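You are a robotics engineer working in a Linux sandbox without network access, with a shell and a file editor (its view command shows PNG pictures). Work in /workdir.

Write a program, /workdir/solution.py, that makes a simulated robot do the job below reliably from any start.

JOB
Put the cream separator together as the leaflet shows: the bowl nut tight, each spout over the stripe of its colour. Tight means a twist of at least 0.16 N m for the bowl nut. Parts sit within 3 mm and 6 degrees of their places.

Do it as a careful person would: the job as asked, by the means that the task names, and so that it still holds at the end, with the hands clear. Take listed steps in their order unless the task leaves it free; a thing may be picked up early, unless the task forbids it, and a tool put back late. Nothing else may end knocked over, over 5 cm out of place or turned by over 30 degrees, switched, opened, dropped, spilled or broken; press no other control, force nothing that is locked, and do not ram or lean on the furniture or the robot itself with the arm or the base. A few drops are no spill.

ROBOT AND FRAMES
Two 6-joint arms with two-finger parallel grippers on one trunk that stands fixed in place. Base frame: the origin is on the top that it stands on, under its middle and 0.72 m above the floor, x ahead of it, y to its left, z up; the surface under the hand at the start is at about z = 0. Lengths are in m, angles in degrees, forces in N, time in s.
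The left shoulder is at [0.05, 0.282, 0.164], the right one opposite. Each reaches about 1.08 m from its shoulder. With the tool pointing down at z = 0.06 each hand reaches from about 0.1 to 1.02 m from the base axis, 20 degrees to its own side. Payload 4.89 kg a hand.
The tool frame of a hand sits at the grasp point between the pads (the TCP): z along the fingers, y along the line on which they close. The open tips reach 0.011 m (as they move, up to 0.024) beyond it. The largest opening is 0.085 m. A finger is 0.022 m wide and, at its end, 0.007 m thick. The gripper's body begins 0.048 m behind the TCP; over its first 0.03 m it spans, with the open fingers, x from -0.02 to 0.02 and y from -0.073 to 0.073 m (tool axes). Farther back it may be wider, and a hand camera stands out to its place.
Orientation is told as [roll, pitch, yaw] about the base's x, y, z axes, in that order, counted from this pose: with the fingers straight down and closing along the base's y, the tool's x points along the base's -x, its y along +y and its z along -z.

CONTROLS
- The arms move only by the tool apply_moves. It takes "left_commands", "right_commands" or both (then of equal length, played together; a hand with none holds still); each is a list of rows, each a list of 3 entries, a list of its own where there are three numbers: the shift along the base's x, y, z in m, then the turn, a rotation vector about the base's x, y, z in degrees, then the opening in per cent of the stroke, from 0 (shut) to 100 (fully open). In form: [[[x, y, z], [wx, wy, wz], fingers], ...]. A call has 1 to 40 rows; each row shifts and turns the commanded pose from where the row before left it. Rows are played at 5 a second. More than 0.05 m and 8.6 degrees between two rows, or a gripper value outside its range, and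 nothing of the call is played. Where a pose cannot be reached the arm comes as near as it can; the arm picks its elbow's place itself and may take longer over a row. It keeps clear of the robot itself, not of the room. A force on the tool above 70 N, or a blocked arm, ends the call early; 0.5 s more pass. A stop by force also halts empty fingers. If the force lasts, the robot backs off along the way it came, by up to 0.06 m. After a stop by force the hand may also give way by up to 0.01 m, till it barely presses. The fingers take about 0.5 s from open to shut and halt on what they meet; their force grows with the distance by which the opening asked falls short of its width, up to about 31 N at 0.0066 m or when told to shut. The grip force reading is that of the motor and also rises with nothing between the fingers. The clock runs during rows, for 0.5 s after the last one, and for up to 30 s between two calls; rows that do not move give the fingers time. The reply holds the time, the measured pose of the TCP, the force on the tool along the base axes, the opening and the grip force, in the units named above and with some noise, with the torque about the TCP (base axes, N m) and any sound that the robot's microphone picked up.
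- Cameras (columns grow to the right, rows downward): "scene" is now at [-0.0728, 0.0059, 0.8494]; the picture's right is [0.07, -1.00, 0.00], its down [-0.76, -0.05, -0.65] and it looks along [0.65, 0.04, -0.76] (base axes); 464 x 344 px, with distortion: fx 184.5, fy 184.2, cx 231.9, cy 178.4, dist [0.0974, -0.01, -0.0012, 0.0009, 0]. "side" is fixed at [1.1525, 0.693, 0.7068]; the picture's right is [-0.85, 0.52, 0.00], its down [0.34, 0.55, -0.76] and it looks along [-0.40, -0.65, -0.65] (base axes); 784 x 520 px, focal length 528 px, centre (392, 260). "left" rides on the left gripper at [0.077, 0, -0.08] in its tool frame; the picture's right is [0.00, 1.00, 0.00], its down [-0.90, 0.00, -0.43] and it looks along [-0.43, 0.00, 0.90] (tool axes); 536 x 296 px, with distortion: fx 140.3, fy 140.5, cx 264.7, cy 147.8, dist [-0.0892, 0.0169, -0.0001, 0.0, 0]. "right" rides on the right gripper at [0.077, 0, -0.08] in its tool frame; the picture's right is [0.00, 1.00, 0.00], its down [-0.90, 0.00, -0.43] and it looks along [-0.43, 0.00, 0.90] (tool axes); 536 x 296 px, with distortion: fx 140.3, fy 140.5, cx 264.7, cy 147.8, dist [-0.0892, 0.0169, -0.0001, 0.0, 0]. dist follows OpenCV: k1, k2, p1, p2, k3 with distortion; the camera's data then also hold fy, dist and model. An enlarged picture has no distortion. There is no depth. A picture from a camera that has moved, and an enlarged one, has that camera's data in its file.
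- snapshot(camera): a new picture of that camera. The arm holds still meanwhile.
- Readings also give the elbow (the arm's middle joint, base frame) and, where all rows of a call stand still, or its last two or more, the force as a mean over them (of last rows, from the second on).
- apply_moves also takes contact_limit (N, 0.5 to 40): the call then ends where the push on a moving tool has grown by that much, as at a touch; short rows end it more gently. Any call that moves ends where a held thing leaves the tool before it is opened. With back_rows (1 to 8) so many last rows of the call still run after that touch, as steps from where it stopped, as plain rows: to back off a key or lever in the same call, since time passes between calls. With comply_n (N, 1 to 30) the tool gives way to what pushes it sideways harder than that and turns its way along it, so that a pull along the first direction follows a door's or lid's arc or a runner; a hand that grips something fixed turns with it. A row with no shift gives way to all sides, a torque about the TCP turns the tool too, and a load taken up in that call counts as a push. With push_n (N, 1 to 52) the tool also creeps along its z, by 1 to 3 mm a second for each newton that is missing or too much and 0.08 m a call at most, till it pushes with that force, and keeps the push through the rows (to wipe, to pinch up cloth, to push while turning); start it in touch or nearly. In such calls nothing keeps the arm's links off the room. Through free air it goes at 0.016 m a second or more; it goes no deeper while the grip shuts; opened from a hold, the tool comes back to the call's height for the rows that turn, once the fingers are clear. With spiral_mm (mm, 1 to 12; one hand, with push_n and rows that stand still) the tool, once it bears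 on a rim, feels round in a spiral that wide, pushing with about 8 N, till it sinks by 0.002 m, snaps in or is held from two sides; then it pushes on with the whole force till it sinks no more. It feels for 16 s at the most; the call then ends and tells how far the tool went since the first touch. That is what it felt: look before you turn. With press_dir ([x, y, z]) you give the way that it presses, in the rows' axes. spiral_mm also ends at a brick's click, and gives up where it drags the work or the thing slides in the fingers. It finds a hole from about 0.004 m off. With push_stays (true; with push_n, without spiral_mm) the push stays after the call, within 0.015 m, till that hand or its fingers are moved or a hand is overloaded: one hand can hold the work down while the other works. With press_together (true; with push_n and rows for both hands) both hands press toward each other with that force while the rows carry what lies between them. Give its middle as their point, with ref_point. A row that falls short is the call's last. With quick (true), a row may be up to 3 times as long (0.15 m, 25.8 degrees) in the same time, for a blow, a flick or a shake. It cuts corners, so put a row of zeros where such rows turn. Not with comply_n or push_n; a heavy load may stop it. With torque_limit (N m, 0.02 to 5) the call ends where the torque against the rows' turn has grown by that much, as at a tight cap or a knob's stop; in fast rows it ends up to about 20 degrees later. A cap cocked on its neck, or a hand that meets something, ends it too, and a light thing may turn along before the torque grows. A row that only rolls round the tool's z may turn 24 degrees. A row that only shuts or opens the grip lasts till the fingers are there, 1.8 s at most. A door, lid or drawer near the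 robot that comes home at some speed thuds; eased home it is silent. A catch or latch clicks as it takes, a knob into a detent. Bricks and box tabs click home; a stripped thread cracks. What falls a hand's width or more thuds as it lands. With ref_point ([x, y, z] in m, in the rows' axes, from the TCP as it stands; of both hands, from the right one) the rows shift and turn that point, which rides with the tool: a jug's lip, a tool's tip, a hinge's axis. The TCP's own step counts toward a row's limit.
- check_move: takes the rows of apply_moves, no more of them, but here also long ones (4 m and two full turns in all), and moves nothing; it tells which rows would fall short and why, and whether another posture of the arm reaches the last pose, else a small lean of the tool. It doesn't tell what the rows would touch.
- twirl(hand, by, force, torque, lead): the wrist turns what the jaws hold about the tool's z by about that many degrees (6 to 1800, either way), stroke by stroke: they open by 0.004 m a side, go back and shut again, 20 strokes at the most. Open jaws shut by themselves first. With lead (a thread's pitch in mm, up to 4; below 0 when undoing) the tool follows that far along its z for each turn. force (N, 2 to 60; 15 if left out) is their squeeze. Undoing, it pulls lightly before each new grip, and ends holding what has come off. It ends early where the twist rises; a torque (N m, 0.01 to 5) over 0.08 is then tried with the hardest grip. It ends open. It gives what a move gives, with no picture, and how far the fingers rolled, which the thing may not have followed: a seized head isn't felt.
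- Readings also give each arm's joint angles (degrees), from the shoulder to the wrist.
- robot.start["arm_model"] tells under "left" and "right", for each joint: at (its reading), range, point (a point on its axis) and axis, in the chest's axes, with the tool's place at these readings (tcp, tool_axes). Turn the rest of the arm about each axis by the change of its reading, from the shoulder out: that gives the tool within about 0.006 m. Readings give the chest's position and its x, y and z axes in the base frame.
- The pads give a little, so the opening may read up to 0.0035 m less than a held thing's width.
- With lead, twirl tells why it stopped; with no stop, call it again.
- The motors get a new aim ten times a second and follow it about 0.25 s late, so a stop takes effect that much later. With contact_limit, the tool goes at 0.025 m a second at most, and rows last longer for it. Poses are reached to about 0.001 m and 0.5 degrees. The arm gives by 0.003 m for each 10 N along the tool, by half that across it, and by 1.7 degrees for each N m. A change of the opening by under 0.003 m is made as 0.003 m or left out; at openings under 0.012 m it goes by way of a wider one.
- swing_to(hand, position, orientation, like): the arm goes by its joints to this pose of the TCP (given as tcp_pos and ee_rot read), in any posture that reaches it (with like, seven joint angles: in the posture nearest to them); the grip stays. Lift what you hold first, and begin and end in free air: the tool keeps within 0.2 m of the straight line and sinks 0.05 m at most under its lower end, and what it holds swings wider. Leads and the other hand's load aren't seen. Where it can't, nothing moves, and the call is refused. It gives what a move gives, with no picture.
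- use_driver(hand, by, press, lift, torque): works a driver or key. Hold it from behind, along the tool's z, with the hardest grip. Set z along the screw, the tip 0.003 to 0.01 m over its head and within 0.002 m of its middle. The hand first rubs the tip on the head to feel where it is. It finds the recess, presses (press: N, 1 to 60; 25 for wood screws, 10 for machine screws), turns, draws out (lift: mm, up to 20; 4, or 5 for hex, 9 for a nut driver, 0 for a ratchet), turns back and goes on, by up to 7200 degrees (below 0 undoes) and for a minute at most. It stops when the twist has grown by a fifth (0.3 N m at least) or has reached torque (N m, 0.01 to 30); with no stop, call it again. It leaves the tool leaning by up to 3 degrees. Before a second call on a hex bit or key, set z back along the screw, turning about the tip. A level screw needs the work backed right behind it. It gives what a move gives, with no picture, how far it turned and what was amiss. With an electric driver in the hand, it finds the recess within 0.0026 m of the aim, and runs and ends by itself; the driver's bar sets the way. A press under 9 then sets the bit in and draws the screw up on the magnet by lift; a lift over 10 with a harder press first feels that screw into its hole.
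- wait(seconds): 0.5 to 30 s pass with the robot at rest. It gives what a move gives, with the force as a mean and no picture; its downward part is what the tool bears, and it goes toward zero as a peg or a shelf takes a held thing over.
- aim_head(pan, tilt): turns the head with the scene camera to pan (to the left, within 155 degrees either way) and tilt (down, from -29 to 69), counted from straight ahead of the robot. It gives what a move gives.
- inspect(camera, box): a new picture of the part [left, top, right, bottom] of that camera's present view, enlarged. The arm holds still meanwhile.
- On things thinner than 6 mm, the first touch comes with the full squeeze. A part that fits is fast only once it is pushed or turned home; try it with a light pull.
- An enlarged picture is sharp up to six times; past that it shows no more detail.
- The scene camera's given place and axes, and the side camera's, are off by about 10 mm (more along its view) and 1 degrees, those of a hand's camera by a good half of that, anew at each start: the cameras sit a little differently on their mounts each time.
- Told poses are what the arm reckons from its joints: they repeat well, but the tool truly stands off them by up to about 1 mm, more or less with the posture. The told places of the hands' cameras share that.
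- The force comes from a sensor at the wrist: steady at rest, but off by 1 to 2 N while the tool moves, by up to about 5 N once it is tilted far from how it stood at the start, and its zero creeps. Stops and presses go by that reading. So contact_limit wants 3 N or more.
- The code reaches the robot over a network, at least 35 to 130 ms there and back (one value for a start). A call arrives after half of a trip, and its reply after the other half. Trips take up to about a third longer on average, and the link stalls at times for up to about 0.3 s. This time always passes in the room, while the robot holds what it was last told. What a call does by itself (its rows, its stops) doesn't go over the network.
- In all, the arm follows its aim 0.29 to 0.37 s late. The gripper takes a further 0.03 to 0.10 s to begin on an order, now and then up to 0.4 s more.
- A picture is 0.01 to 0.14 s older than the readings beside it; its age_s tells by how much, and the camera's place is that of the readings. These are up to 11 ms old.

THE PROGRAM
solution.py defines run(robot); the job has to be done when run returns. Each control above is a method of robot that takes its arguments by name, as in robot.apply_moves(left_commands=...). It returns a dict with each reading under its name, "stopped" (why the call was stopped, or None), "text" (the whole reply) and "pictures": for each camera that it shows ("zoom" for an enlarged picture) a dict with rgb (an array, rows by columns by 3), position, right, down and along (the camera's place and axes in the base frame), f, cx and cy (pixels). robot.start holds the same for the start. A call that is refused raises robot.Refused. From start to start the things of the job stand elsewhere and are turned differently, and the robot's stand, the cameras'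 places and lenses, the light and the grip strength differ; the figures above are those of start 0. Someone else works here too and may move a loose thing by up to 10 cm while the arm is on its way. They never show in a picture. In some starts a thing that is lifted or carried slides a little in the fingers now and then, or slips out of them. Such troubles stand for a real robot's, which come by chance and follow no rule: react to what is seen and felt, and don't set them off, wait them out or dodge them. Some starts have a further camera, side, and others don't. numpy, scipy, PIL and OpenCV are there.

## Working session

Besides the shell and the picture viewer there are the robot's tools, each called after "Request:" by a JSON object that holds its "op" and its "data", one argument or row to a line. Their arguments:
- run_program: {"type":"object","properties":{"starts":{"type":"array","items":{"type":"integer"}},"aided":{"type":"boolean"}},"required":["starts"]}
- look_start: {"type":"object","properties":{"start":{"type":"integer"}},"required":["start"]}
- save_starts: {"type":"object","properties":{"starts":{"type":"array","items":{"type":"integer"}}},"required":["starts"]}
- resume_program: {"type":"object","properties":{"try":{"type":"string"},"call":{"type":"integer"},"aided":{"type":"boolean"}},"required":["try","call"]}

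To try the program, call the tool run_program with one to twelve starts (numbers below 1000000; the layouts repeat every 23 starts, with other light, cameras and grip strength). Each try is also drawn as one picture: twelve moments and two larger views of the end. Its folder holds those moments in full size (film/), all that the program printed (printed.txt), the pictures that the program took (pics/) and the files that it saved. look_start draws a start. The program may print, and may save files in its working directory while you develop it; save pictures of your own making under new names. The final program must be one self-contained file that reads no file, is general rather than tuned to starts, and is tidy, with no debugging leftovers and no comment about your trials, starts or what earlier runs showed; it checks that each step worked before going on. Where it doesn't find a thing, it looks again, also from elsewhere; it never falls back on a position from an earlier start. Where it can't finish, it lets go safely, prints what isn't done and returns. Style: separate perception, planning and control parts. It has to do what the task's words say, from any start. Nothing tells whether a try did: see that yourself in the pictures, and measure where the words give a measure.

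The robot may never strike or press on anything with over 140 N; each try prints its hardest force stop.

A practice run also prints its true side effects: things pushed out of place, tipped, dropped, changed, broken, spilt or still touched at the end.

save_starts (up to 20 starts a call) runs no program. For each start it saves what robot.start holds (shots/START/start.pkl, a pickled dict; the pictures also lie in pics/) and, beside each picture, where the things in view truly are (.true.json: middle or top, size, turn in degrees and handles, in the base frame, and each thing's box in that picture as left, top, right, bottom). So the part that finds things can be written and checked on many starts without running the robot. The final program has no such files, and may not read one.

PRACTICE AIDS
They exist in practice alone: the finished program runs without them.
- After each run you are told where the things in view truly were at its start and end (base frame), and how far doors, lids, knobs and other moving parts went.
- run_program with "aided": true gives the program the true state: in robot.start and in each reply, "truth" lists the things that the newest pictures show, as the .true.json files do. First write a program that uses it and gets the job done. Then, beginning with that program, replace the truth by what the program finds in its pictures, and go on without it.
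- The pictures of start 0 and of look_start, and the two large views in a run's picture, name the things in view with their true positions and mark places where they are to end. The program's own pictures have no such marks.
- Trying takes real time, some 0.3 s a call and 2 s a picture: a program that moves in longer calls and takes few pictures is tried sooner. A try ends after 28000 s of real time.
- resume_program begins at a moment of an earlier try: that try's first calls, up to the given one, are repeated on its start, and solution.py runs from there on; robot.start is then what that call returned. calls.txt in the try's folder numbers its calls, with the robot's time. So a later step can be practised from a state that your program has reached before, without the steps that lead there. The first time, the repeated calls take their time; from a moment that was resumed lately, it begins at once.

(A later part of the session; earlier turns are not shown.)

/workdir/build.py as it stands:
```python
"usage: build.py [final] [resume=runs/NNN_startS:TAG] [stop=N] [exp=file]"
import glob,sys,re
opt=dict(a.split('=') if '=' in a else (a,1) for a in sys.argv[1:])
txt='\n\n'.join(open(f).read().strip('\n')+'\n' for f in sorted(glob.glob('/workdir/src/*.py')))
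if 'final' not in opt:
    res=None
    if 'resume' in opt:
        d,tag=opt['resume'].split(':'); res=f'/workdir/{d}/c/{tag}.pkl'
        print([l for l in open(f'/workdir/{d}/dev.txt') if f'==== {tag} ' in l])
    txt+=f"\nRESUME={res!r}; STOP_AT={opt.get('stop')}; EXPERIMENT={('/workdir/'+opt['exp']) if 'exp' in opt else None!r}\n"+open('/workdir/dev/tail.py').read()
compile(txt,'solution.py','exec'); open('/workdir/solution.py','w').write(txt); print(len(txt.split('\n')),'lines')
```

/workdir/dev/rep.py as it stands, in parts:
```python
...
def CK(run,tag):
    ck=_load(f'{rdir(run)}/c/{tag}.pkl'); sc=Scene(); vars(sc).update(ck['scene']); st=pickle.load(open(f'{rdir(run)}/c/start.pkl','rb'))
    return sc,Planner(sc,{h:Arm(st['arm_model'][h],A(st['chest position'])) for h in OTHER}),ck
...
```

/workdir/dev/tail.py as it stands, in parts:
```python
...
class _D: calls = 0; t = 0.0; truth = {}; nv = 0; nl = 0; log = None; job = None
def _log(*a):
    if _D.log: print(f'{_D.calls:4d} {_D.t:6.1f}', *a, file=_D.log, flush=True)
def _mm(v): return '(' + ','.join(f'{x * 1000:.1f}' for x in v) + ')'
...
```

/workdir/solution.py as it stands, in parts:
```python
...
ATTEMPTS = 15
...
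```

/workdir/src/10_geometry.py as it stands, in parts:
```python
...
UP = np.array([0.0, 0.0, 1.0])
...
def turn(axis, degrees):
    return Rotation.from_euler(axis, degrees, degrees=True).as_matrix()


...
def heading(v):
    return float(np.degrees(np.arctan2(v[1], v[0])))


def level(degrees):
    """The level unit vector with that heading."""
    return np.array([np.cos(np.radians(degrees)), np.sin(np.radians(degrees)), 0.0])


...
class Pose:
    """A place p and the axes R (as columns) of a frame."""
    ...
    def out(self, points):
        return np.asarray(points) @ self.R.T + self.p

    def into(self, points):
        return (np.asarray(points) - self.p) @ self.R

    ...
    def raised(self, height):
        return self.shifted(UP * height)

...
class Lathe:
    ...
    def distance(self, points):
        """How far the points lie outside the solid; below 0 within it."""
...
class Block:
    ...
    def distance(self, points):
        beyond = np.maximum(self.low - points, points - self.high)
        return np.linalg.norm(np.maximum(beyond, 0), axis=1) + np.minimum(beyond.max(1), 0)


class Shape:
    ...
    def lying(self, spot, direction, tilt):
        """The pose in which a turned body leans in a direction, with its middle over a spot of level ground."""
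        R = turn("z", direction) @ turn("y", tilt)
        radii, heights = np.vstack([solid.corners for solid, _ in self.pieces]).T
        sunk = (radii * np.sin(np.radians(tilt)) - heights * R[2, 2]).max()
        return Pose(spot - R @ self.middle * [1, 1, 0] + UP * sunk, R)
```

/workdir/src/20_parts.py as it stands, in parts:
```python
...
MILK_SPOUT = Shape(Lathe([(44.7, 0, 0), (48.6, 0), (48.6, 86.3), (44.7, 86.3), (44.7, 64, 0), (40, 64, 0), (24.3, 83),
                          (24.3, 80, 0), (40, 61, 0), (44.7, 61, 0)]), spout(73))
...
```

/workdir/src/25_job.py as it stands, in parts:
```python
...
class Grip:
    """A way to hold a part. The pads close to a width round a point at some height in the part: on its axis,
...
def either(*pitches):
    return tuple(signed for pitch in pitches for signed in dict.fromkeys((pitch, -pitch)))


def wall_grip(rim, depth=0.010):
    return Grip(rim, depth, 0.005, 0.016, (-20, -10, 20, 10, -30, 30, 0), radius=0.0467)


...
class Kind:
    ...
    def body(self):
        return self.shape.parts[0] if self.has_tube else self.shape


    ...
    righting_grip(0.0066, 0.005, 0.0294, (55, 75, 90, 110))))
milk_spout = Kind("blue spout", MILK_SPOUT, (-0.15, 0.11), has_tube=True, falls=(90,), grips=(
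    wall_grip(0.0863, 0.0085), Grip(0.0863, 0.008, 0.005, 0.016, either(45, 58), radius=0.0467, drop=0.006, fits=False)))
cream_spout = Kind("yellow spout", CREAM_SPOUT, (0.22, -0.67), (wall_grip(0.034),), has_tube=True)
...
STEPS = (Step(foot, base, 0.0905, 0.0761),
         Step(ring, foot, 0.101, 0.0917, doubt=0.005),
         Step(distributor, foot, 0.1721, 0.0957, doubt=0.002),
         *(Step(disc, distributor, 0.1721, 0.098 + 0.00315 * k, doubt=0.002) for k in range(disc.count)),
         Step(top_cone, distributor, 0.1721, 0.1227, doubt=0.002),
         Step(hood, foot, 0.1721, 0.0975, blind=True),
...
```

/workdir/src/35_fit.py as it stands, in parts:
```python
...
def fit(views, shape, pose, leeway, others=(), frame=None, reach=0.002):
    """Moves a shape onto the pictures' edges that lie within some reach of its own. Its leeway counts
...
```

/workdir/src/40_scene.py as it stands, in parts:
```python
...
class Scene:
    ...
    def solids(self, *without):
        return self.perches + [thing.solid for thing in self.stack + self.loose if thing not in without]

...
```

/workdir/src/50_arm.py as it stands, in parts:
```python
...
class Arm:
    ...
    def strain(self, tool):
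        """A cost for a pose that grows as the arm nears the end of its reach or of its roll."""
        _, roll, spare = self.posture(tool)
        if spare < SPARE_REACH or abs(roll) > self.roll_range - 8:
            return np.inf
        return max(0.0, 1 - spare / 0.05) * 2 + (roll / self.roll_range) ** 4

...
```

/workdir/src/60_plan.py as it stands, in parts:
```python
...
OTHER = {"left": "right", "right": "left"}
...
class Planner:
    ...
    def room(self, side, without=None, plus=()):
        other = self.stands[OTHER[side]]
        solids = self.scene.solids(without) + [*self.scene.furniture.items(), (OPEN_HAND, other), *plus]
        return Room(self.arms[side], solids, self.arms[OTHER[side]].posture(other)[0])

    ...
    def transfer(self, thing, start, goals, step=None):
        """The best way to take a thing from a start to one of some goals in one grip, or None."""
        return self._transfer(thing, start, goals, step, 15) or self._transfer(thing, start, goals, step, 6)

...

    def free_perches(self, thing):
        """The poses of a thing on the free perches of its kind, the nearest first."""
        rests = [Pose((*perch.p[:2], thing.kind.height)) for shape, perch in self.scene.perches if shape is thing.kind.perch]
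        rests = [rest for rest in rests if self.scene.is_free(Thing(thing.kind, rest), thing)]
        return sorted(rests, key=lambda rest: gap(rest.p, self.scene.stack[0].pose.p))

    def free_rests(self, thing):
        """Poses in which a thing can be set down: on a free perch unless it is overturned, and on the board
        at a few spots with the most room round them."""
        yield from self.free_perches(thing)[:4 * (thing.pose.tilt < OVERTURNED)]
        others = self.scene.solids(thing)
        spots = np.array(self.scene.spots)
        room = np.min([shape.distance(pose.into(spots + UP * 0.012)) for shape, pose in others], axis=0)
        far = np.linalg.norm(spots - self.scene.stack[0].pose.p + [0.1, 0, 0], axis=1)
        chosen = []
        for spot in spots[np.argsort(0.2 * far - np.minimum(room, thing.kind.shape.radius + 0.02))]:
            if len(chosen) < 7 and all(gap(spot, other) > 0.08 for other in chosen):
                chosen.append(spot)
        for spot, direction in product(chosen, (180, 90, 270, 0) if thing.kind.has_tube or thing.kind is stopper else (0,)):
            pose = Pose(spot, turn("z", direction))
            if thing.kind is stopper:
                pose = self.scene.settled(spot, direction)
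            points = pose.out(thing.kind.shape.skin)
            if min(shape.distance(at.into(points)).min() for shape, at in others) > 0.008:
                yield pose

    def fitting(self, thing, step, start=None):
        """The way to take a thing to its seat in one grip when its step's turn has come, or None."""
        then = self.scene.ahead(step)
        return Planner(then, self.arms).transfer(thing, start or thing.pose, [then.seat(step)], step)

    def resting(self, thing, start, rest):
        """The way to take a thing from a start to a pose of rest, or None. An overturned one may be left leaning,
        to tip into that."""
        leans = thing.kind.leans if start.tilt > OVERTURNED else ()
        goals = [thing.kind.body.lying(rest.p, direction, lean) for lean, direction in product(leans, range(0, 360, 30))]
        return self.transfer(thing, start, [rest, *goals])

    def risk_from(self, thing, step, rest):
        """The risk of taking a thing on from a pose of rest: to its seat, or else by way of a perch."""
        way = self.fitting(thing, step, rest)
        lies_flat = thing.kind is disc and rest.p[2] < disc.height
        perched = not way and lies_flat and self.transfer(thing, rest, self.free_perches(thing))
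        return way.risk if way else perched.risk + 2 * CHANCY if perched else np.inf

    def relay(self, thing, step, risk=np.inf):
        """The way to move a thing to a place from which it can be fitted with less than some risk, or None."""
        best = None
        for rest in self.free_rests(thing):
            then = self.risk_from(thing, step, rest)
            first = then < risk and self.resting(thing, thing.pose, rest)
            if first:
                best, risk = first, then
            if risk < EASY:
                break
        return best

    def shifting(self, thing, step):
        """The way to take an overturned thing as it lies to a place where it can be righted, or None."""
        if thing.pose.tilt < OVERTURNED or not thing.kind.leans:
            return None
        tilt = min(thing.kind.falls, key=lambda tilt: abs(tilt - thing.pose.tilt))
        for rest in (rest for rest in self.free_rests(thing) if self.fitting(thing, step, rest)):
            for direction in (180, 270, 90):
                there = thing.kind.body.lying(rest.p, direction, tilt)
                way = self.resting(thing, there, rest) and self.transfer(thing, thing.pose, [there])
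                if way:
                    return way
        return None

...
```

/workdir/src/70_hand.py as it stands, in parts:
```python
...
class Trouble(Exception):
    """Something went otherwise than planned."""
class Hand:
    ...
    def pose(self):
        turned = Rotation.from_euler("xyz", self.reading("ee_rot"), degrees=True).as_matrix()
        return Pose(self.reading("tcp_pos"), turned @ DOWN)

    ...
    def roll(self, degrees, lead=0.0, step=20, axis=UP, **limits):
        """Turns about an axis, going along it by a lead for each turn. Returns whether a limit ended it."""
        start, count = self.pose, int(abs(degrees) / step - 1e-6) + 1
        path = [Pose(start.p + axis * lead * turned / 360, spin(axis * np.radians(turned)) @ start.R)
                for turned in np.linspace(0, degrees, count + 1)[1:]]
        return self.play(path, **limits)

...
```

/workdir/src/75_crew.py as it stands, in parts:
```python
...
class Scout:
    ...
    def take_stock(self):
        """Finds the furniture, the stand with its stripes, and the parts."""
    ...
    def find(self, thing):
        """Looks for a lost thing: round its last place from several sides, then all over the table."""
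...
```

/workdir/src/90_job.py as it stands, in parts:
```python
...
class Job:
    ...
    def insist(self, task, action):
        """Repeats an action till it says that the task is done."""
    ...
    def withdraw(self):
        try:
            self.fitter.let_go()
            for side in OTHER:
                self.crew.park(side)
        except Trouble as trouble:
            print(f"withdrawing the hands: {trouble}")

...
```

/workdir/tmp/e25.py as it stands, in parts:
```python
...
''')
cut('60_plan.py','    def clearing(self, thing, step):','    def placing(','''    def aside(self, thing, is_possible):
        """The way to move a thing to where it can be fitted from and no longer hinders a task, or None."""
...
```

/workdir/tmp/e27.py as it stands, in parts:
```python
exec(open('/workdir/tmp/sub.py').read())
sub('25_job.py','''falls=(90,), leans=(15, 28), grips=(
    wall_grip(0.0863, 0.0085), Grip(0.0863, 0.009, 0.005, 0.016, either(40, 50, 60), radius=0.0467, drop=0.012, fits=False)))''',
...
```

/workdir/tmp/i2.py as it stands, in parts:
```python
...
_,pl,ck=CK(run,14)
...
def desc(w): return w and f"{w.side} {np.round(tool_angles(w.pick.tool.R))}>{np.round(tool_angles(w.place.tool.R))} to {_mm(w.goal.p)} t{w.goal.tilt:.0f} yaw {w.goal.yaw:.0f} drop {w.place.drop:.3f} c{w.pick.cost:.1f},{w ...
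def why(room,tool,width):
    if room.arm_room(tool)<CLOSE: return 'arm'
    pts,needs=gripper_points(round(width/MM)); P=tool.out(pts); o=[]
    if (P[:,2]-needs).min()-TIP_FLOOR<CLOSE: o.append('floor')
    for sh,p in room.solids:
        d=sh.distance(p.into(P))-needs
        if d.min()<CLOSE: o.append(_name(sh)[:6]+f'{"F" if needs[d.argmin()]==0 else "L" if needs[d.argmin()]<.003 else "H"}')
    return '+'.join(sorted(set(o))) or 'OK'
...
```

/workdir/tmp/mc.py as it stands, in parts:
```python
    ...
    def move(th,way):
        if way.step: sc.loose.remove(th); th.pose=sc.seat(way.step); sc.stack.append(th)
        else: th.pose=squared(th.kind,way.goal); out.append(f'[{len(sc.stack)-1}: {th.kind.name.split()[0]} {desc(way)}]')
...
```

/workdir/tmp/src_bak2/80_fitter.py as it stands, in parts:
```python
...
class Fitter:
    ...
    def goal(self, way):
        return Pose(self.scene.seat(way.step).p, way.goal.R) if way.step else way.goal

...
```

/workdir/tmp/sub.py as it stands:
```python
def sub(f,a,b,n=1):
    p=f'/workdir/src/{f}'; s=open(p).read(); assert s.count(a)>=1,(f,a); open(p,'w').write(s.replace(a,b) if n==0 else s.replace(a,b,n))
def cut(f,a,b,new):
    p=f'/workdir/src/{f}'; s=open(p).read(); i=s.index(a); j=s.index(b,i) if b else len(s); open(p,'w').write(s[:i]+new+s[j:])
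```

```bash
cd /workdir; cat > tmp/i4.py <<'E'
exec(open('/workdir/tmp/i2.py').read())
run=sys.argv[1]; sc,pl,ck=CK(run,14); sc.centre=sc.stack[0].pose.p
th=next(t for t in sc.loose if t.kind is milk_spout); home=th.pose.p.copy(); home[2]=.01; rng=np.random.default_rng(1)
for d in range(0,360,45):
    for k in range(60):
        spot=home+level(rng.uniform(0,360))*rng.uniform(0,.05); p=milk_spout.body.lying(spot,d,90)*Pose(R=turn('z',rng.choice([-70,70])))
        if min(sh.distance(q.into(p.out(MILK_SPOUT.skin))).min() for sh,q in sc.solids(th))>.002: break
    th.pose=p; c=Counter()
    for cost,grip,pitch,holds in pl.holds(th.kind,None,15):
        if abs(pitch)>25: c+=Counter((pitch,s[0],why(pl.room(s,th),th.pose*h,grip.opening)) for s in OTHER for h in holds if abs((th.pose*h).R[2,1])<.27 and pl.arms[s].strain(th.pose*h)<np.inf)
    t=time.time(); w=pl.fitting(th,STEPS[14]); t1=time.time()-t
    rests=list(pl.free_rests(th)); ok=[k for k,r in enumerate(rests[:8]) if pl.resting(th,th.pose,r)]
    print(d,_mm(spot-home),desc(w),f'{t1:.0f}s',len(rests),ok,f'{time.time()-t:.0f}s',[k for k in c],flush=True)
E
(timeout 60 python3 tmp/i4.py 034_start105 > tmp/o1.txt 2>&1 &  timeout 60 python3 tmp/i4.py 034_start21 > tmp/o2.txt 2>&1; wait); cat tmp/o1.txt tmp/o2.txt; cat src/50_arm.py | sed -n 1,60p
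```

```text
0 (0.6,-26.9,0.0) None 0s 23 [] 3s []
45 (3.6,-14.7,0.0) left [ 39. -59. -12.]>[-30.  30.   0.] to (720.8,-9.5,80.0) t0 yaw -90 drop 0.000 c0.0,0.6 1s 23 [0, 2, 3, 4, 6] 7s [(-30, 'l', 'OK'), (30, 'l', 'OK'), (45, 'l', 'OK'), (-45, 'l', 'OK'), (58, 'l', 'OK'), (-58, 'l', 'OK')]
90 (-6.4,1.9,0.0) None 0s 23 [2, 4] 6s [(-30, 'l', 'arm'), (-30, 'l', 'TANKH'), (30, 'l', 'arm'), (30, 'l', 'TANKH'), (45, 'l', 'arm'), (45, 'l', 'OK'), (-45, 'l', 'arm'), (-45, 'l', 'TANKH'), (58, 'l', 'OK'), (58, 'l', 'arm'), (-58, 'l', 'arm'), (-58, 'l', 'OK')]
135 (3.8,12.6,0.0) None 0s 23 [0, 1, 2, 4, 5] 11s [(-30, 'l', 'arm'), (-30, 'r', 'arm'), (30, 'l', 'arm'), (30, 'r', 'arm'), (45, 'l', 'OK'), (45, 'r', 'OK'), (45, 'l', 'arm'), (-45, 'l', 'arm'), (-45, 'l', 'OK'), (-45, 'r', 'OK'), (58, 'l', 'OK'), (58, 'r', 'OK'), (58, 'l', 'arm'), (-58, 'l', 'arm'), (-58, 'l', 'OK'), (-58, 'r', 'OK')]
180 (0.0,-14.0,0.0) left [-172.  -59.   17.]>[-6. 30. -0.] to (720.8,-9.5,80.0) t0 yaw -90 drop 0.000 c0.0,0.6 1s 23 [0, 1, 2, 4, 5, 6] 14s [(-30, 'l', 'arm'), (-30, 'r', 'arm'), (-30, 'l', 'STOPPEH'), (-30, 'l', 'OK'), (30, 'r', 'arm'), (30, 'l', 'arm'), (45, 'l', 'OK'), (45, 'r', 'arm'), (45, 'r', 'OK'), (45, 'l', 'arm'), (-45, 'l', 'arm'), (-45, 'r', 'arm'), (-45, 'l', 'OK'), (-45, 'r', 'OK'), (58, 'l', 'OK'), (58, 'r', 'arm'), (58, 'r', 'OK'), (58, 'l', 'arm'), (-58, 'l', 'arm'), (-58, 'l', 'BASEL'), (-58, 'l', 'OK'), (-58, 'r', 'arm'), (-58, 'r', 'OK')]
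225 (47.7,-5.8,0.0) None 0s 23 [] 5s [(-30, 'r', 'arm'), (-30, 'l', 'arm'), (30, 'l', 'arm'), (30, 'r', 'arm'), (45, 'l', 'arm'), (45, 'r', 'arm'), (-45, 'l', 'arm'), (-45, 'r', 'arm'), (58, 'l', 'arm'), (58, 'r', 'arm'), (-58, 'l', 'arm'), (-58, 'r', 'arm')]
270 (-4.3,-26.7,0.0) None 0s 23 [] 4s [(-30, 'l', 'arm'), (-30, 'r', 'arm'), (30, 'r', 'arm'), (30, 'l', 'arm'), (45, 'l', 'arm'), (45, 'r', 'arm'), (-45, 'l', 'arm'), (-45, 'r', 'arm'), (58, 'l', 'arm'), (58, 'r', 'arm'), (-58, 'l', 'arm'), (-58, 'r', 'arm')]
315 (25.8,41.1,0.0) None 0s 23 [] 3s []
0 (0.6,-26.9,0.0) None 0s 21 [] 3s []
45 (3.6,-14.7,0.0) None 0s 21 [2, 6, 7] 4s [(45, 'l', 'OK'), (-45, 'l', 'OK'), (58, 'l', 'OK'), (-58, 'l', 'OK')]
90 (-6.4,1.9,0.0) None 0s 21 [0, 2, 3, 5, 6, 7] 6s [(-30, 'l', 'arm'), (30, 'l', 'arm'), (45, 'l', 'arm'), (45, 'l', 'OK'), (45, 'r', 'HOLDERF'), (-45, 'l', 'arm'), (-45, 'l', 'OK'), (-45, 'r', 'HOLDERF'), (58, 'l', 'HOLDERF'), (58, 'l', 'OK'), (58, 'r', 'HOLDERF'), (58, 'r', 'OK'), (-58, 'l', 'HOLDERF'), (-58, 'l', 'OK'), (-58, 'r', 'HOLDERF'), (-58, 'r', 'OK')]
135 (3.8,12.6,0.0) right [143. -59.  17.]>[-6. 30. -0.] to (770.4,-209.5,80.0) t0 yaw -90 drop 0.000 c0.0,0.6 1s 21 [0, 2, 3, 5, 6, 7] 6s [(-30, 'l', 'arm'), (-30, 'r', 'arm'), (30, 'l', 'arm'), (30, 'r', 'arm'), (45, 'l', 'OK'), (45, 'r', 'OK'), (45, 'l', 'arm'), (-45, 'l', 'arm'), (-45, 'l', 'OK'), (-45, 'r', 'OK'), (58, 'l', 'OK'), (58, 'r', 'OK'), (-58, 'l', 'OK'), (-58, 'r', 'OK')]
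180 (0.0,-14.0,0.0) None 0s 21 [0, 2, 3, 5, 6] 8s [(-30, 'l', 'arm'), (-30, 'r', 'arm'), (30, 'l', 'arm'), (30, 'r', 'arm'), (45, 'l', 'arm'), (45, 'r', 'arm'), (-45, 'l', 'arm'), (-45, 'r', 'arm'), (58, 'l', 'BASEL'), (58, 'l', 'OK'), (58, 'r', 'arm'), (-58, 'l', 'BASEL'), (-58, 'l', 'OK'), (-58, 'r', 'arm'), (-58, 'r', 'OK')]
225 (47.7,-5.8,0.0) None 0s 21 [] 5s [(-30, 'r', 'arm'), (30, 'r', 'arm'), (45, 'r', 'arm'), (-45, 'r', 'arm'), (58, 'r', 'arm'), (-58, 'r', 'arm')]
270 (-4.3,-26.7,0.0) None 0s 21 [] 4s [(-30, 'r', 'arm'), (30, 'r', 'arm'), (45, 'r', 'arm'), (-45, 'r', 'arm'), (58, 'r', 'arm'), (-58, 'r', 'arm')]
315 (25.8,41.1,0.0) None 0s 21 [] 3s []
# --------------------------------------------------------------------------- planning: the arms

SPARE_REACH = 0.008
ACROSS = 55
USUAL_POSTURE = np.array([0, -5, 0, 85, 80, 90, 0])


class Arm:
    """The kinematics of one arm with its elbow up, measured off the robot's own model. Its berth is
    the extra room that its links are given."""

    def __init__(self, model, chest):
        point, axis = np.array(model["point"]) + chest, np.array(model["axis"])
        self.root, side = point[0], axis[1]
        centre = point[5] + axis[5] * ((point[6] - point[5]) @ axis[5])
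        flat = point - np.outer((point - self.root) @ side, side)
        self.upper, self.fore = np.linalg.norm(flat[3] - flat[1]), np.linalg.norm(flat[4] - flat[3])
        self.upper_offset, self.fore_offset, self.offset = (np.array([point[1], point[3], centre]) - self.root) @ side
        self.wrist = np.linalg.norm(centre - point[5])
        self.hand = np.linalg.norm(np.array(model["tcp"]) + chest - centre)
        self.roll_range = model["range"][6][1] - 5
        self.outward, self.berth = np.sign(self.root[1]), 0.0
        self.joints = list(zip(point, axis, model["at"]))
        self.tool = Pose(np.array(model["tcp"]) + chest, np.transpose(model["tool_axes"]))

    def tool_at(self, angles):
        """The tool's pose at some joint angles."""
        moved = Pose()
        for (point, axis, at), degrees in zip(self.joints, angles):
            R = spin(axis * np.radians(degrees - at))
            moved = moved * Pose(point - R @ point, R)
        return moved * self.tool

    @staticmethod
    def unfolding(angles):
        """The joint angles on the way from an odd posture to the usual one; none if it isn't odd."""
        far = np.abs(USUAL_POSTURE - angles).max()
        return np.linspace(angles, USUAL_POSTURE, int(far / 20) + 2)[1:] if far > 50 else []

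    def bearing(self, tool):
        """The heading of the arm's plane with the tool at that pose."""
        centre = tool.p - tool.axis * self.hand - self.root
        return heading(centre) - np.degrees(np.arcsin(np.clip(self.offset / np.hypot(*centre[:2]), -1, 1)))

    def posture(self, tool):
        """The links as (one end, other end, radius), the wrist's roll and the reach that is left."""
        bearing = self.bearing(tool)
        out, side = level(bearing), level(bearing + 90)
        centre = tool.p - tool.axis * self.hand
        across = np.cross(tool.axis, side)
        forward = unit(across)
        wrist = centre - forward * self.wrist
        target = wrist - side * self.offset - self.root
        span = np.linalg.norm(target)
        natural = np.linalg.norm(across) > 0.4 and span > 0.3 and -bearing * self.outward < ACROSS
        spare = self.upper + self.fore - span if natural else -1.0
        opening = np.arccos(np.clip((self.upper ** 2 + span ** 2 - self.fore ** 2) / (2 * self.upper * span), -1, 1))
        rise = np.arctan2(target[2], target @ out) + opening
        elbow = self.root + self.upper * (out * np.cos(rise) + UP * np.sin(rise))
        inner = side * np.sign(self.offset)
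```

```bash
cd /workdir; cat > tmp/e28.py <<'E'
exec(open('/workdir/tmp/sub.py').read())
sub('25_job.py','''falls=(90,), grips=(
    wall_grip(0.0863, 0.0085), Grip(0.0863, 0.008, 0.005, 0.016, either(45, 58), radius=0.0467, drop=0.006, fits=False)))''',
'''falls=(90,), leans=(15,), grips=(
    wall_grip(0.0863, 0.0085), *(Grip(rim, 0.008, 0.005, 0.016, either(*pitches), radius=0.0467, drop=0.006, fits=False)
                                 for rim, pitches in ((0.0863, (45, 58)), (0.0, (120,))))))''')
sub('60_plan.py','''        for rest in (rest for rest in self.free_rests(thing) if self.fitting(thing, step, rest)):
            for direction in (180, 270, 90):
                there = thing.kind.body.lying(rest.p, direction, tilt)
                way = self.resting(thing, there, rest) and self.transfer(thing, thing.pose, [there])
                if way:
                    return way
''','''        rolled = Pose(R=thing.kind.body.lying(thing.middle, heading(thing.pose.axis), thing.pose.tilt).R.T @ thing.pose.R)
        for rest, direction in product(self.free_rests(thing), (180, 270, 90)):
            there = thing.kind.body.lying(rest.p, direction, tilt) * rolled
            way = self.is_roomy(thing, there) and self.transfer(thing, thing.pose, [there])
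            if way and self.resting(thing, there, rest) and self.fitting(thing, step, rest):
                return way
''')
sub('60_plan.py','''            points = pose.out(thing.kind.shape.skin)
            if min(shape.distance(at.into(points)).min() for shape, at in others) > 0.008:
                yield pose
''','''            if self.is_roomy(thing, pose):
                yield pose
''')
sub('60_plan.py','''    def free_perches(self, thing):''','''    def is_roomy(self, thing, pose):
        """Whether a thing has room all round it at a pose."""
        points = pose.out(thing.kind.shape.skin)
        return min(shape.distance(at.into(points)).min() for shape, at in self.scene.solids(thing)) > 0.008

    def free_perches(self, thing):''')
sub('60_plan.py','''        others = self.scene.solids(thing)
        spots = np.array(self.scene.spots)
        room = np.min([shape.distance(pose.into(spots + UP * 0.012)) for shape, pose in others], axis=0)
''','''        spots = np.array(self.scene.spots)
        room = np.min([shape.distance(pose.into(spots + UP * 0.012)) for shape, pose in self.scene.solids(thing)], axis=0)
''')
sub('60_plan.py','''            then = self.risk_from(thing, step, rest)
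            first = then < risk and self.resting(thing, thing.pose, rest)
            if first:
                best, risk = first, then
''','''            then = self.risk_from(thing, step, rest)
            first = then < risk and self.resting(thing, thing.pose, rest)
            if first:
                best, risk = first, then
''')
E
python3 tmp/e28.py
cat > tmp/i5.py <<'E'
exec(open('/workdir/tmp/i2.py').read())
run=sys.argv[1]; sc,pl,ck=CK(run,14); sc.centre=sc.stack[0].pose.p
th=next(t for t in sc.loose if t.kind is milk_spout); home=th.pose.p.copy(); home[2]=.01; rng=np.random.default_rng(1)
for d in (0,225,270,315):
    for k in range(60):
        spot=home+level(rng.uniform(0,360))*rng.uniform(0,.05); p=milk_spout.body.lying(spot,d,90)*Pose(R=turn('z',rng.choice([-70,70])))
        if min(sh.distance(q.into(p.out(MILK_SPOUT.skin))).min() for sh,q in sc.solids(th))>.002: break
    th.pose=p; c=Counter()
    for cost,grip,pitch,holds in pl.holds(th.kind,None,15):
        if abs(pitch)>95: c+=Counter((pitch,s[0],why(pl.room(s,th),th.pose*h,grip.opening)) for s in OTHER for h in holds if abs((th.pose*h).R[2,1])<.27 and pl.arms[s].strain(th.pose*h)<np.inf)
    t=time.time(); w=pl.shifting(th,STEPS[14])
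    print(d,_mm(spot-home),desc(w),w and round(heading(w.goal.axis)),f'{time.time()-t:.0f}s',[k for k in c],flush=True)
E
(timeout 90 python3 tmp/i5.py 034_start105 > tmp/o1.txt 2>&1 &  timeout 90 python3 tmp/i5.py 034_start21 > tmp/o2.txt 2>&1; wait); cat tmp/o1.txt tmp/o2.txt
```

```text
0 (0.6,-26.9,0.0) right [  4.  29. -15.]>[ 94.  29. -15.] to (632.0,-293.9,58.6) t90 yaw 180 drop 0.000 c0.5,0.0 90 45s [(120, 'l', 'arm'), (120, 'l', 'BASEF'), (120, 'l', 'BASEL+STOPPEH'), (120, 'r', 'BASEF'), (120, 'r', 'BASEL+STOPPEH'), (-120, 'l', 'BASEF'), (-120, 'l', 'BASEL'), (-120, 'r', 'BASEF'), (-120, 'r', 'BASEL'), (-120, 'l', 'arm')]
225 (47.7,-5.8,0.0) left [ 41. -29. -15.]>[ 86. -29. -15.] to (632.0,-207.6,58.6) t90 yaw 180 drop 0.000 c0.0,0.0 -90 12s [(120, 'l', 'OK'), (-120, 'l', 'OK')]
270 (-4.3,-26.7,0.0) left [-89.  30.  -5.]>[-89.  30.  -5.] to (872.0,-57.6,58.6) t90 yaw -0 drop 0.000 c0.0,0.6 -90 11s [(120, 'l', 'arm'), (120, 'l', 'OK'), (-120, 'l', 'OK'), (-120, 'l', 'arm')]
315 (25.8,41.1,0.0) left [134. -30.  -5.]>[ 89. -30.  -5.] to (632.0,-207.6,58.6) t90 yaw 180 drop 0.000 c0.0,0.0 -90 11s [(120, 'l', 'TANKH'), (120, 'l', 'arm'), (-120, 'l', 'arm'), (-120, 'l', 'OK')]
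0 (0.6,-26.9,0.0) left [ 1. 30. -5.]>[-89.  30.  -5.] to (800.7,102.1,58.6) t90 yaw -0 drop 0.000 c1.4,0.0 -90 5s [(120, 'l', 'OK'), (120, 'l', 'BASEL'), (120, 'r', 'OK'), (120, 'r', 'arm'), (-120, 'l', 'OK'), (-120, 'l', 'BASEL'), (-120, 'r', 'arm')]
225 (47.7,-5.8,0.0) None None 15s []
270 (-4.3,-26.7,0.0) left [-93.  30.  10.]>[-93.  30.  10.] to (800.7,102.1,58.6) t90 yaw -0 drop 0.000 c0.0,0.0 -90 5s [(120, 'l', 'OK'), (120, 'r', 'OK'), (-120, 'l', 'OK'), (-120, 'r', 'OK')]
315 (25.8,41.1,0.0) left [-46.  30.   5.]>[-91.  30.   5.] to (800.7,12.1,58.6) t90 yaw 180 drop 0.000 c0.0,0.0 -90 6s [(120, 'l', 'OK'), (120, 'r', 'arm'), (120, 'r', 'OK'), (-120, 'l', 'OK'), (-120, 'r', 'arm'), (-120, 'r', 'OK')]
```

```bash
cd /workdir; cat > tmp/x_tip.py <<'E'
def experiment(job):
    import os
    seed = int(os.getcwd().split('start')[-1]); rng = np.random.default_rng(seed)
    global ATTEMPTS, SEARCHES; ATTEMPTS, SEARCHES = 5, 1
    sc, pl = job.scene, job.crew.planner
    def lay(th, home, ds, roll):
        for k in range(40):
            d = rng.uniform(*ds); spot = home + level(rng.uniform(0, 360)) * rng.uniform(0, .04) + [0, .02, 0]
            goal = (milk_spout.body.lying(spot, d, 90) * roll()).raised(.001)
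            if min(sh.distance(p.into(goal.out(MILK_SPOUT.skin))).min() for sh, p in sc.solids(th)) < .004: continue
            way = pl.transfer(th, th.pose, [goal])
            if way: break
        if not way: raise Trouble('no way to tip')
        print('TIP', round(d), _mm(spot), 'call', _D.calls); _log('!!!! TIP')
        job.fitter.move(th, way)
    try:
        job.scout.take_stock(); th = next(t for t in sc.loose if t.kind is milk_spout); home = th.pose.p.copy()
        for ds in ([(50, 80), (120, 190)] if seed != 21 else [(80, 110)]):
            lay(th, home, ds, lambda: Pose(R=turn('z', rng.choice([-72, 72]))))
            if seed == 21:
                job.scout.find(th)
                rolled = Pose(R=th.kind.body.lying(th.middle, heading(th.pose.axis), th.pose.tilt).R.T @ th.pose.R)
                lay(th, home, (-40, 10), lambda: rolled)
            job.insist('fitting the blue spout', lambda: job.fit(STEPS[14]))
            print('seated at call', _D.calls, [(t['centre'], t['tilt'], t['yaw']) for t in _D.truth if 'blue' in t['name']])
            sc.stack.remove(th); sc.loose.append(th)
    except Trouble as trouble: print(f"Giving up: {trouble}")
    except Exception: traceback.print_exc(file=sys.stdout)
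    job.withdraw(); print(f'dev: {_D.calls} calls, {_D.t:.0f} s, cpu {time.process_time():.0f}')
E
python3 build.py exp=tmp/x_tip.py
```

```text
2563 lines
```

Request:
{"op": "run_program", "data": {
  "starts": [82,21],
  "aided": true
}}

```text
start 82: the simulator could not run this start; take another

start 21: the program ran to its end; ended at 275 s after 94 calls; force stops 0; side effects: none; picture: runs/035_start21/film.png
truly, at the start (base frame, m): bowl foot middle [0.701, -0.361, 0.058], turned 90.0 degrees; brass distributor middle [0.788, -0.329, 0.039], turned -154.0 degrees; cone disc middle [0.971, -0.585, 0.03], turned 90.0 degrees; cone disc middle [0.971, -0.495, 0.03], turned 90.0 degrees; rubber ring middle [0.706, -0.586, 0.025], turned 90.0 degrees; cone disc middle [0.971, -0.405, 0.03], turned 90.0 degrees; cone disc middle [0.886, -0.585, 0.03], turned 90.0 degrees; cone disc middle [0.886, -0.495, 0.03], turned 90.0 degrees; bowl hood middle [0.706, -0.471, 0.042], turned 90.0 degrees; cone disc middle [0.886, -0.405, 0.03], turned 90.0 degrees; cone disc middle [0.801, -0.585, 0.03], turned 90.0 degrees; cone disc middle [0.801, -0.495, 0.03], turned 90.0 degrees; milk tank middle [0.73, 0.19, 0.05], turned 112.0 degrees; green top cone middle [0.801, -0.406, 0.036], turned 90.0 degrees; blue milk spout middle [0.81, -0.061, 0.053], turned 0.0 degrees; tap stopper middle [0.614, -0.079, 0.042], turned -34.0 degrees
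truly, at the end (base frame, m): bowl foot middle [0.701, -0.361, 0.058], turned 90.0 degrees; brass distributor middle [0.788, -0.329, 0.039], turned -154.0 degrees; cone disc middle [0.971, -0.586, 0.03], turned 90.0 degrees; cone disc middle [0.971, -0.496, 0.03], turned 90.0 degrees; rubber ring middle [0.706, -0.586, 0.025], turned 90.0 degrees; cone disc middle [0.971, -0.406, 0.03], turned 90.0 degrees; cone disc middle [0.886, -0.586, 0.03], turned 90.0 degrees; cone disc middle [0.886, -0.496, 0.03], turned 90.0 degrees; bowl hood middle [0.706, -0.471, 0.042], turned 90.0 degrees; cone disc middle [0.886, -0.406, 0.03], turned 90.0 degrees; cone disc middle [0.801, -0.586, 0.03], turned 90.0 degrees; cone disc middle [0.801, -0.496, 0.03], turned 90.0 degrees; milk tank middle [0.73, 0.19, 0.05], turned 112.0 degrees; green top cone middle [0.801, -0.406, 0.036], turned 90.0 degrees; blue milk spout middle [0.824, -0.026, 0.047], turned 29.0 degrees; tap stopper middle [0.614, -0.079, 0.042], turned -34.0 degrees
TIP 99 (792.1,-42.6,9.7) call 57
TIP -29 (790.4,-5.5,9.7) call 84
Giving up: the fingers met something on their way
dev: 94 calls, 275 s, cpu 108
```

```bash
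cd /workdir; grep -n "TIP" -A80 runs/035_start21/dev.txt | cut -c1-200 | head -70; ls runs | tail -3; ls runs/035_start82 2>/dev/null; free -m; ps aux --sort=-rss | head -5 | cut -c1-150
```

```text
41:  57  144.4 !!!! TIP
42-  58  157.1     r 2 (590.8,-57.8,137.3) [ 1.4e+02  2.0e-01 -1.0e-01] w85.3 F[0.8, 0.0, -0.4] Mz0.0 
43-  59  158.4     r 1 (590.8,-57.8,137.2) [ 1.4e+02  2.0e-01 -1.0e-01] w15.8 F[0.5, -0.1, -0.4] Mz0.02 
44-  60  165.8     r 33 (725.3,-61.2,217.3) [-104.3  -58.3    0. ] w15.8 F[-0.9, 2.9, -0.7] Mz-0.14 
45-  61  165.8   L9 confirm MILK_SPOUT s0.81 n289 d(1.3,0.8,-1.2) a0.0 tilt0.0 yaw-0.2 | true(-1.0,-1.2,1.3) tilt 0 yaw 0.0
46-  62  165.8   L10 confirm CHAMBER s0.61 n191 d(1.1,0.4,-0.1) a0.0 tilt0.0
47-  62  165.8   L11 confirm HOLDER s0.00 n0 d(-6.1,-6.1,0.0) a0.0 tilt0.0
48-  62  165.8 confirm stopper's holder None [0.0s]
49-  62  165.8   L12 confirm STOPPER s0.00 n0 d(-8.0,-8.0,0.0) a0.0 tilt0.0 | true(8.4,7.4,0.5) tilt 0
50-  62  165.8 confirm stopper None [0.0s]
51-  63  171.5     r 22c (728.0,-61.2,123.9) [-1.053e+02 -5.780e+01  1.000e-01] w15.8 F[-0.4, 2.8, -0.2] Mz-0.08 
52-  64  171.5   L13 confirm MILK_SPOUT s0.72 n532 d(-0.5,0.0,0.8) a0.0 tilt0.0 yaw-0.2 | true(-0.5,-1.3,0.6) tilt 0 yaw 0.0
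53-  65  174.0     r 7c (727.2,-59.9,105.2) [-1.052e+02 -5.790e+01  1.000e-01] w15.8 F[-1.6, 3.2, 2.5] Mz-0.11 
54-  66  175.1     r 1 (727.0,-60.0,104.8) [-1.053e+02 -5.790e+01 -1.000e-01] w4.7 F[-1.2, 2.6, 2.5] Mz-0.12 
55-  67  177.3     r 7 (727.1,-59.9,216.6) [-105.3  -57.9    0. ] w4.7 F[-1.1, 2.6, -1.7] Mz-0.18 
56-  68  181.7     r 17 (739.2,1.1,180.4) [-80.1  31.8  -3.1] w4.7 F[1.2, 0.2, 0.2] Mz-0.08 
57-  69  187.0     r 23c (738.9,0.9,71.7) [-80.1  31.8  -3.2] w4.7 F[1.1, -0.2, 0.5] Mz-0.07 
58-  70  188.2     r 2 (738.7,1.7,72.9) [-80.1  32.1  -3.6] w4.7 F[1.3, -0.1, 0.3] Mz-0.08 
59-  71  189.3     r 1 (739.8,1.6,72.8) [-80.1  32.1  -3.6] w15.8 F[1.0, -0.4, 0.7] Mz-0.07 
60-  72  191.5     r 7 (739.7,1.4,179.6) [-80.1  32.1  -3.6] w15.8 F[1.3, 0.0, 1.0] Mz-0.08 
61-  73  192.8     r 1 (739.6,1.5,179.5) [-80.1  32.1  -3.6] w85.3 F[1.4, 0.0, 0.9] Mz-0.09 
62-  74  196.4     r 14 (796.2,-42.3,216.3) [17.4  0.   0.3] w85.3 F[0.3, 0.0, -0.2] Mz0.01 
63-  76  200.7     r 17 (790.4,-38.9,216.3) [138.   -0.   -0.2] w85.3 F[0.5, 0.1, 0.5] Mz0.0 
64-  78  207.9     r 32 (790.0,-47.9,216.1) [-1.018e+02  1.000e-01 -2.000e-01] w85.3 F[0.2, 0.3, 0.2] Mz0.02 
65-  79  207.9 strays L14 blue spout 3v s0.70 n626 (807.4,-87.3,58.9) tilt 91 | true(0.6,-0.2,1.4) tilt 90 yaw 25.0 [19.0s]
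66-  80  231.3     r 17 (774.1,-54.3,131.5) [17.6 24.1  0.3] w85.3 F[-0.5, 0.3, 1.2] Mz-0.02 
67-  82  234.8     r 13 (450.2,-289.4,430.2) [ 0.  -0.3 -0.1] w85.3 F[0.3, 0.3, -0.3] Mz0.0 
68-  83  238.4     l 14 (786.0,-20.3,128.9) [96.3 -0.1 -0.1] w85.3 F[0.2, 0.1, 0.2] Mz0.01 
69-  84  238.4 strays L15 blue spout 5v s0.73 n963 (807.5,-87.2,58.6) tilt 90 | true(0.7,-0.3,1.8) tilt 90 yaw 25.0 [14.4s]
70-  84  238.4   L16 confirm HOLDER s0.57 n211 d(1.1,-0.2,-1.5) a0.0 tilt0.0
71:  84  238.4 !!!! TIP
72-  85  257.0     l 14 (450.8,319.4,430.6) [-0.2 -0.3 -0.2] w85.3 F[0.0, -0.3, -0.3] Mz0.0 
73-  86  258.4     r 1 (450.5,-289.2,430.1) [ 0.1 -0.3 -0.1] w16.6 F[0.8, 0.4, -0.5] Mz0.0 
74-  87  262.3     r 16 (769.9,-113.2,190.5) [113.   29.4   7.6] w16.6 F[0.7, 1.0, -1.0] Mz0.11 
75-  88  262.3   L17 confirm MILK_SPOUT s0.76 n514 d(-0.0,0.4,-0.5) a0.5 tilt90.1 yaw25.2 | true(0.9,-0.9,1.4) tilt 90 yaw 25.0
76-  89  262.3   L18 confirm CHAMBER s0.70 n365 d(0.5,0.7,-0.9) a0.0 tilt0.0
77-  89  262.3   L19 confirm HOLDER s0.79 n73 d(-1.6,2.4,-1.9) a0.0 tilt0.0
78-  89  262.3   L20 confirm STOPPER s0.45 n63 d(-0.9,0.1,-1.6) a0.0 tilt0.0 | true(1.3,-0.7,2.1) tilt 0
79-  90  266.4     r 14c (769.9,-113.7,136.6) [113.7  29.7   6.4] w16.6 F[0.7, 1.0, -1.2] Mz0.11 
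80-  91  266.4   L21 confirm MILK_SPOUT s0.71 n471 d(-0.2,0.2,-0.3) a0.1 tilt90.2 yaw25.1 | true(0.9,-1.1,1.5) tilt 90 yaw 25.0
81-  92  269.2     r 16c (770.0,-113.2,113.9) [113.8  29.8   5.6] w16.6 F[0.3, 1.2, -1.6] Mz0.09 STOP
82-  92  269.2 !!!! the fingers met something on their way
83-  93  270.6     r 3 (770.0,-113.2,146.4) [113.9  29.8   5.5] w16.6 F[0.4, 1.1, -1.6] Mz0.07 
84-  94  274.6     r 16 (450.2,-290.8,429.5) [-0.3  0.3  0.1] w16.6 F[0.4, 0.3, -0.2] Mz0.01 
034_start82
035_start21
035_start82
c
dev.txt
l
pics
printed.txt
solution.py
v
               total        used        free      shared  buff/cache   available
Mem:            3984         403        3569          13         272        3581
Swap:              0           0           0
USER       PID %CPU %MEM    VSZ   RSS TTY      STAT START   TIME COMMAND
root         1  0.3  0.3  67136 15164 ?        S<Ll Dec26   4:57 /process_api --firecracker-init --addr 0.0.0.0:2024 --max-ws-buffer-size 32768 --bloc
agent      447  0.0  0.1   6228  5304 ?        Ss   Dec26   0:01 bash /dev/fd/3
agent    13748  0.0  0.1   7112  4236 ?        R    05:45   0:00 ps aux --sort=-rss
```

```bash
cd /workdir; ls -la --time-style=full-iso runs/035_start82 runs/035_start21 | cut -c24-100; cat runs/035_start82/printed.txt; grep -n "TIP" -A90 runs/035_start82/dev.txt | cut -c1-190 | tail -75
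```

```text
ent    4096 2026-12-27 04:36:49.616404868 +0000 .
ent    4096 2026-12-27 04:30:00.824389927 +0000 ..
ent    4096 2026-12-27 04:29:59.364389874 +0000 c
ent    1943 1970-01-01 00:00:00.000000000 +0000 calls.txt
ent    7858 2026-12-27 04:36:28.360404091 +0000 dev.txt
ent    4096 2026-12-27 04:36:49.576404867 +0000 film
ent 1563640 1970-01-01 00:00:00.000000000 +0000 film.png
ent    4096 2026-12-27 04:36:17.520403695 +0000 l
ent    4096 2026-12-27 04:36:17.284403686 +0000 pics
ent     146 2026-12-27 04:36:28.360404091 +0000 printed.txt
ent  131790 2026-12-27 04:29:58.309537235 +0000 solution.py
ent    4096 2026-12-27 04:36:17.292403687 +0000 v



ent   4096 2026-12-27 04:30:01.776389962 +0000 .
ent   4096 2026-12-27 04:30:00.824389927 +0000 ..
ent   4096 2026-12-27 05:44:59.522363452 +0000 .link
ent   4096 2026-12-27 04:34:12.900546711 +0000 c
ent  15291 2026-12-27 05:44:59.484554349 +0000 dev.txt
ent   4096 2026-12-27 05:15:14.724489118 +0000 l
ent   4096 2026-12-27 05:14:45.211149263 +0000 pics
ent    216 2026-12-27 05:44:59.484554349 +0000 printed.txt
ent 131790 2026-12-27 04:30:00.832036605 +0000 solution.py
ent   4096 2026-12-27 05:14:45.216488039 +0000 v
TIP 62 (735.4,155.6,9.7) call 53
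fitting the blue spout: no hand can take it from where it is
fitting the blue spout: no hand can take it from where it is
fitting the blue spout: no hand can take it from where it is
54-  68  169.8     l 7 (803.4,184.1,173.0) [ 60.7 -60.3  -3.2] w16.0 F[-1.3, 0.1, -1.0] Mz0.22 
55-  68  169.8 ==== 0 fitting the blue spout
56-  69  171.1     l 1 (803.4,184.1,172.9) [ 60.7 -60.3  -3.2] w85.1 F[-1.3, 0.5, -0.8] Mz0.25 
57-  70  174.4     l 13 (739.5,154.0,216.0) [-10.6  -0.1   0.1] w85.1 F[0.3, -0.2, 0.5] Mz-0.01 
58-  72  178.4     l 16 (733.9,159.9,216.2) [ 1.09e+02 -1.00e-01  1.00e-01] w85.1 F[0.0, -0.2, 0.3] Mz0.01 
59-  74  185.5     l 31 (731.0,151.4,215.9) [-1.304e+02 -1.000e-01 -2.000e-01] w85.1 F[0.0, 0.1, 0.7] Mz-0.01 
60-  75  185.5 strays L12 blue spout 3v s0.72 n605 (801.9,184.2,58.8) tilt 90 | true(-18.3,18.2,21.9) tilt 90 yaw 135.0 [29.1s]
61-  76  218.9     l 17 (797.8,147.6,130.4) [-10.6  -0.1   0.2] w85.1 F[-0.4, -0.3, 0.4] Mz0.02 
62-  78  223.1     l 17 (769.1,160.9,205.6) [ 1.098e+02 -0.000e+00 -1.000e-01] w85.1 F[-0.1, -0.1, -0.1] Mz0.0 
63-  79  223.1 strays L13 blue spout 5v s0.73 n968 (740.7,123.3,58.8) tilt 90 | true(-0.6,0.8,1.8) tilt 90 yaw 135.0 [12.0s]
64-  79  223.1 fitting blue spout NONE [0.1s]
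65-  79  223.1 fitting blue spout NONE [29.6s]
66-  79  223.1 fitting blue spout NONE [35.7s]
67-  79  223.1 fitting blue spout NONE [37.0s]
68-  79  223.1 fitting blue spout NONE [33.8s]
69-  79  223.1 fitting blue spout NONE [40.6s]
70-  79  223.1 fitting blue spout NONE [42.5s]
71-  79  223.1 fitting blue spout NONE [51.6s]
72-  79  223.1 fitting blue spout NONE [44.3s]
73-  79  223.1 fitting blue spout NONE [22.3s]
74-  79  223.1 fitting blue spout NONE [26.1s]
75-  79  223.1 fitting blue spout NONE [21.9s]
76-  79  223.1 fitting blue spout NONE [10.5s]
77-  79  223.1 fitting blue spout NONE [7.1s]
78-  79  223.1 fitting blue spout NONE [14.1s]
79-  79  223.1 fitting blue spout NONE [14.4s]
80-  79  223.1 fitting blue spout NONE [23.9s]
81-  79  223.1 fitting blue spout NONE [28.4s]
82-  79  223.1 fitting blue spout NONE [37.1s]
83-  79  223.1 fitting blue spout NONE [29.7s]
84-  79  223.1 fitting blue spout NONE [27.6s]
85-  79  223.1 fitting blue spout NONE [31.8s]
86-  79  223.1 fitting blue spout NONE [31.7s]
87-  79  223.1 relay blue spout NONE [643.1s]
88-  79  223.1 fitting blue spout NONE [21.7s]
89-  79  223.1 fitting blue spout NONE [22.1s]
90-  79  223.1 fitting blue spout NONE [25.0s]
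91-  79  223.1 fitting blue spout NONE [24.5s]
92-  79  223.1 fitting blue spout NONE [22.1s]
93-  79  223.1 fitting blue spout NONE [22.4s]
94-  79  223.1 fitting blue spout NONE [10.6s]
95-  79  223.1 fitting blue spout NONE [10.6s]
96-  79  223.1 fitting blue spout NONE [7.4s]
97-  79  223.1 fitting blue spout NONE [7.3s]
98-  79  223.1 fitting blue spout NONE [14.6s]
99-  79  223.1 fitting blue spout NONE [14.4s]
100-  79  223.1 fitting blue spout NONE [14.7s]
101-  79  223.1 fitting blue spout NONE [14.9s]
102-  79  223.1 fitting blue spout NONE [27.7s]
103-  79  223.1 fitting blue spout NONE [30.4s]
104-  79  223.1 fitting blue spout NONE [30.0s]
105-  79  223.1 fitting blue spout NONE [0.1s]
106-  79  223.1 clearing NONE [0.1s]
107-  79  223.1 !!!! no hand can take it from where it is
108-  80  257.3     l 17 (775.2,152.7,214.6) [-10.1   0.1  -0.1] w85.1 F[-0.3, -0.1, 0.3] Mz-0.02 
109-  82  261.3     l 16 (771.1,158.7,216.3) [109.6   0.    0.2] w85.1 F[-0.2, -0.3, 0.6] Mz-0.02 
110-  84  268.3     l 31 (768.3,150.1,215.9) [-130.5   -0.     0. ] w85.1 F[0.0, 0.2, 0.5] Mz-0.02 
111-  85  268.3 strays L14 blue spout 3v s0.69 n557 (740.8,123.7,58.5) tilt 90 | true(-1.4,0.9,3.5) tilt 90 yaw 135.0 ; s0.13 n459 (930.2,129.7,60.7) tilt 90 [21.9s]
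112-  86  294.6     l 18 (449.9,319.5,429.8) [ 0.1  0.3 -0.2] w85.1 F[0.2, -0.3, 0.2] Mz0.01 
113-  87  298.5     r 15 (775.9,155.8,131.5) [30.7 12.  -0.2] w85.1 F[-0.6, -0.2, 0.8] Mz0.01 
114-  89  302.8     r 17 (733.3,139.6,202.2) [150.2  -6.  -10.2] w85.1 F[0.4, -0.5, 0.2] Mz0.04 
115-  90  302.8 strays L15 blue spout 5v s0.70 n1033 (740.7,123.5,58.4) tilt 90 | true(-0.5,0.4,1.6) tilt 90 yaw 135.0 [14.7s]
116-  90  302.8 fitting blue spout NONE [0.1s]
117-  90  302.8 fitting blue spout NONE [28.2s]
118-  90  302.8 fitting blue spout NONE [32.9s]
119-  90  302.8 fitting blue spout NONE [35.1s]
120-  90  302.8 fitting blue spout NONE [31.9s]
121-  90  302.8 fitting blue spout NONE [39.1s]
122-  90  302.8 fitting blue spout NONE [41.9s]
123-  90  302.8 fitting blue spout NONE [50.2s]
124-  90  302.8 fitting blue spout NONE [42.3s]
125-  90  302.8 fitting blue spout NONE [20.7s]
126-  90  302.8 fitting blue spout NONE [24.1s]
127-  90  302.8 fitting blue spout NONE [21.4s]
128-  90  302.8 fitting blue spout NONE [10.6s]
```

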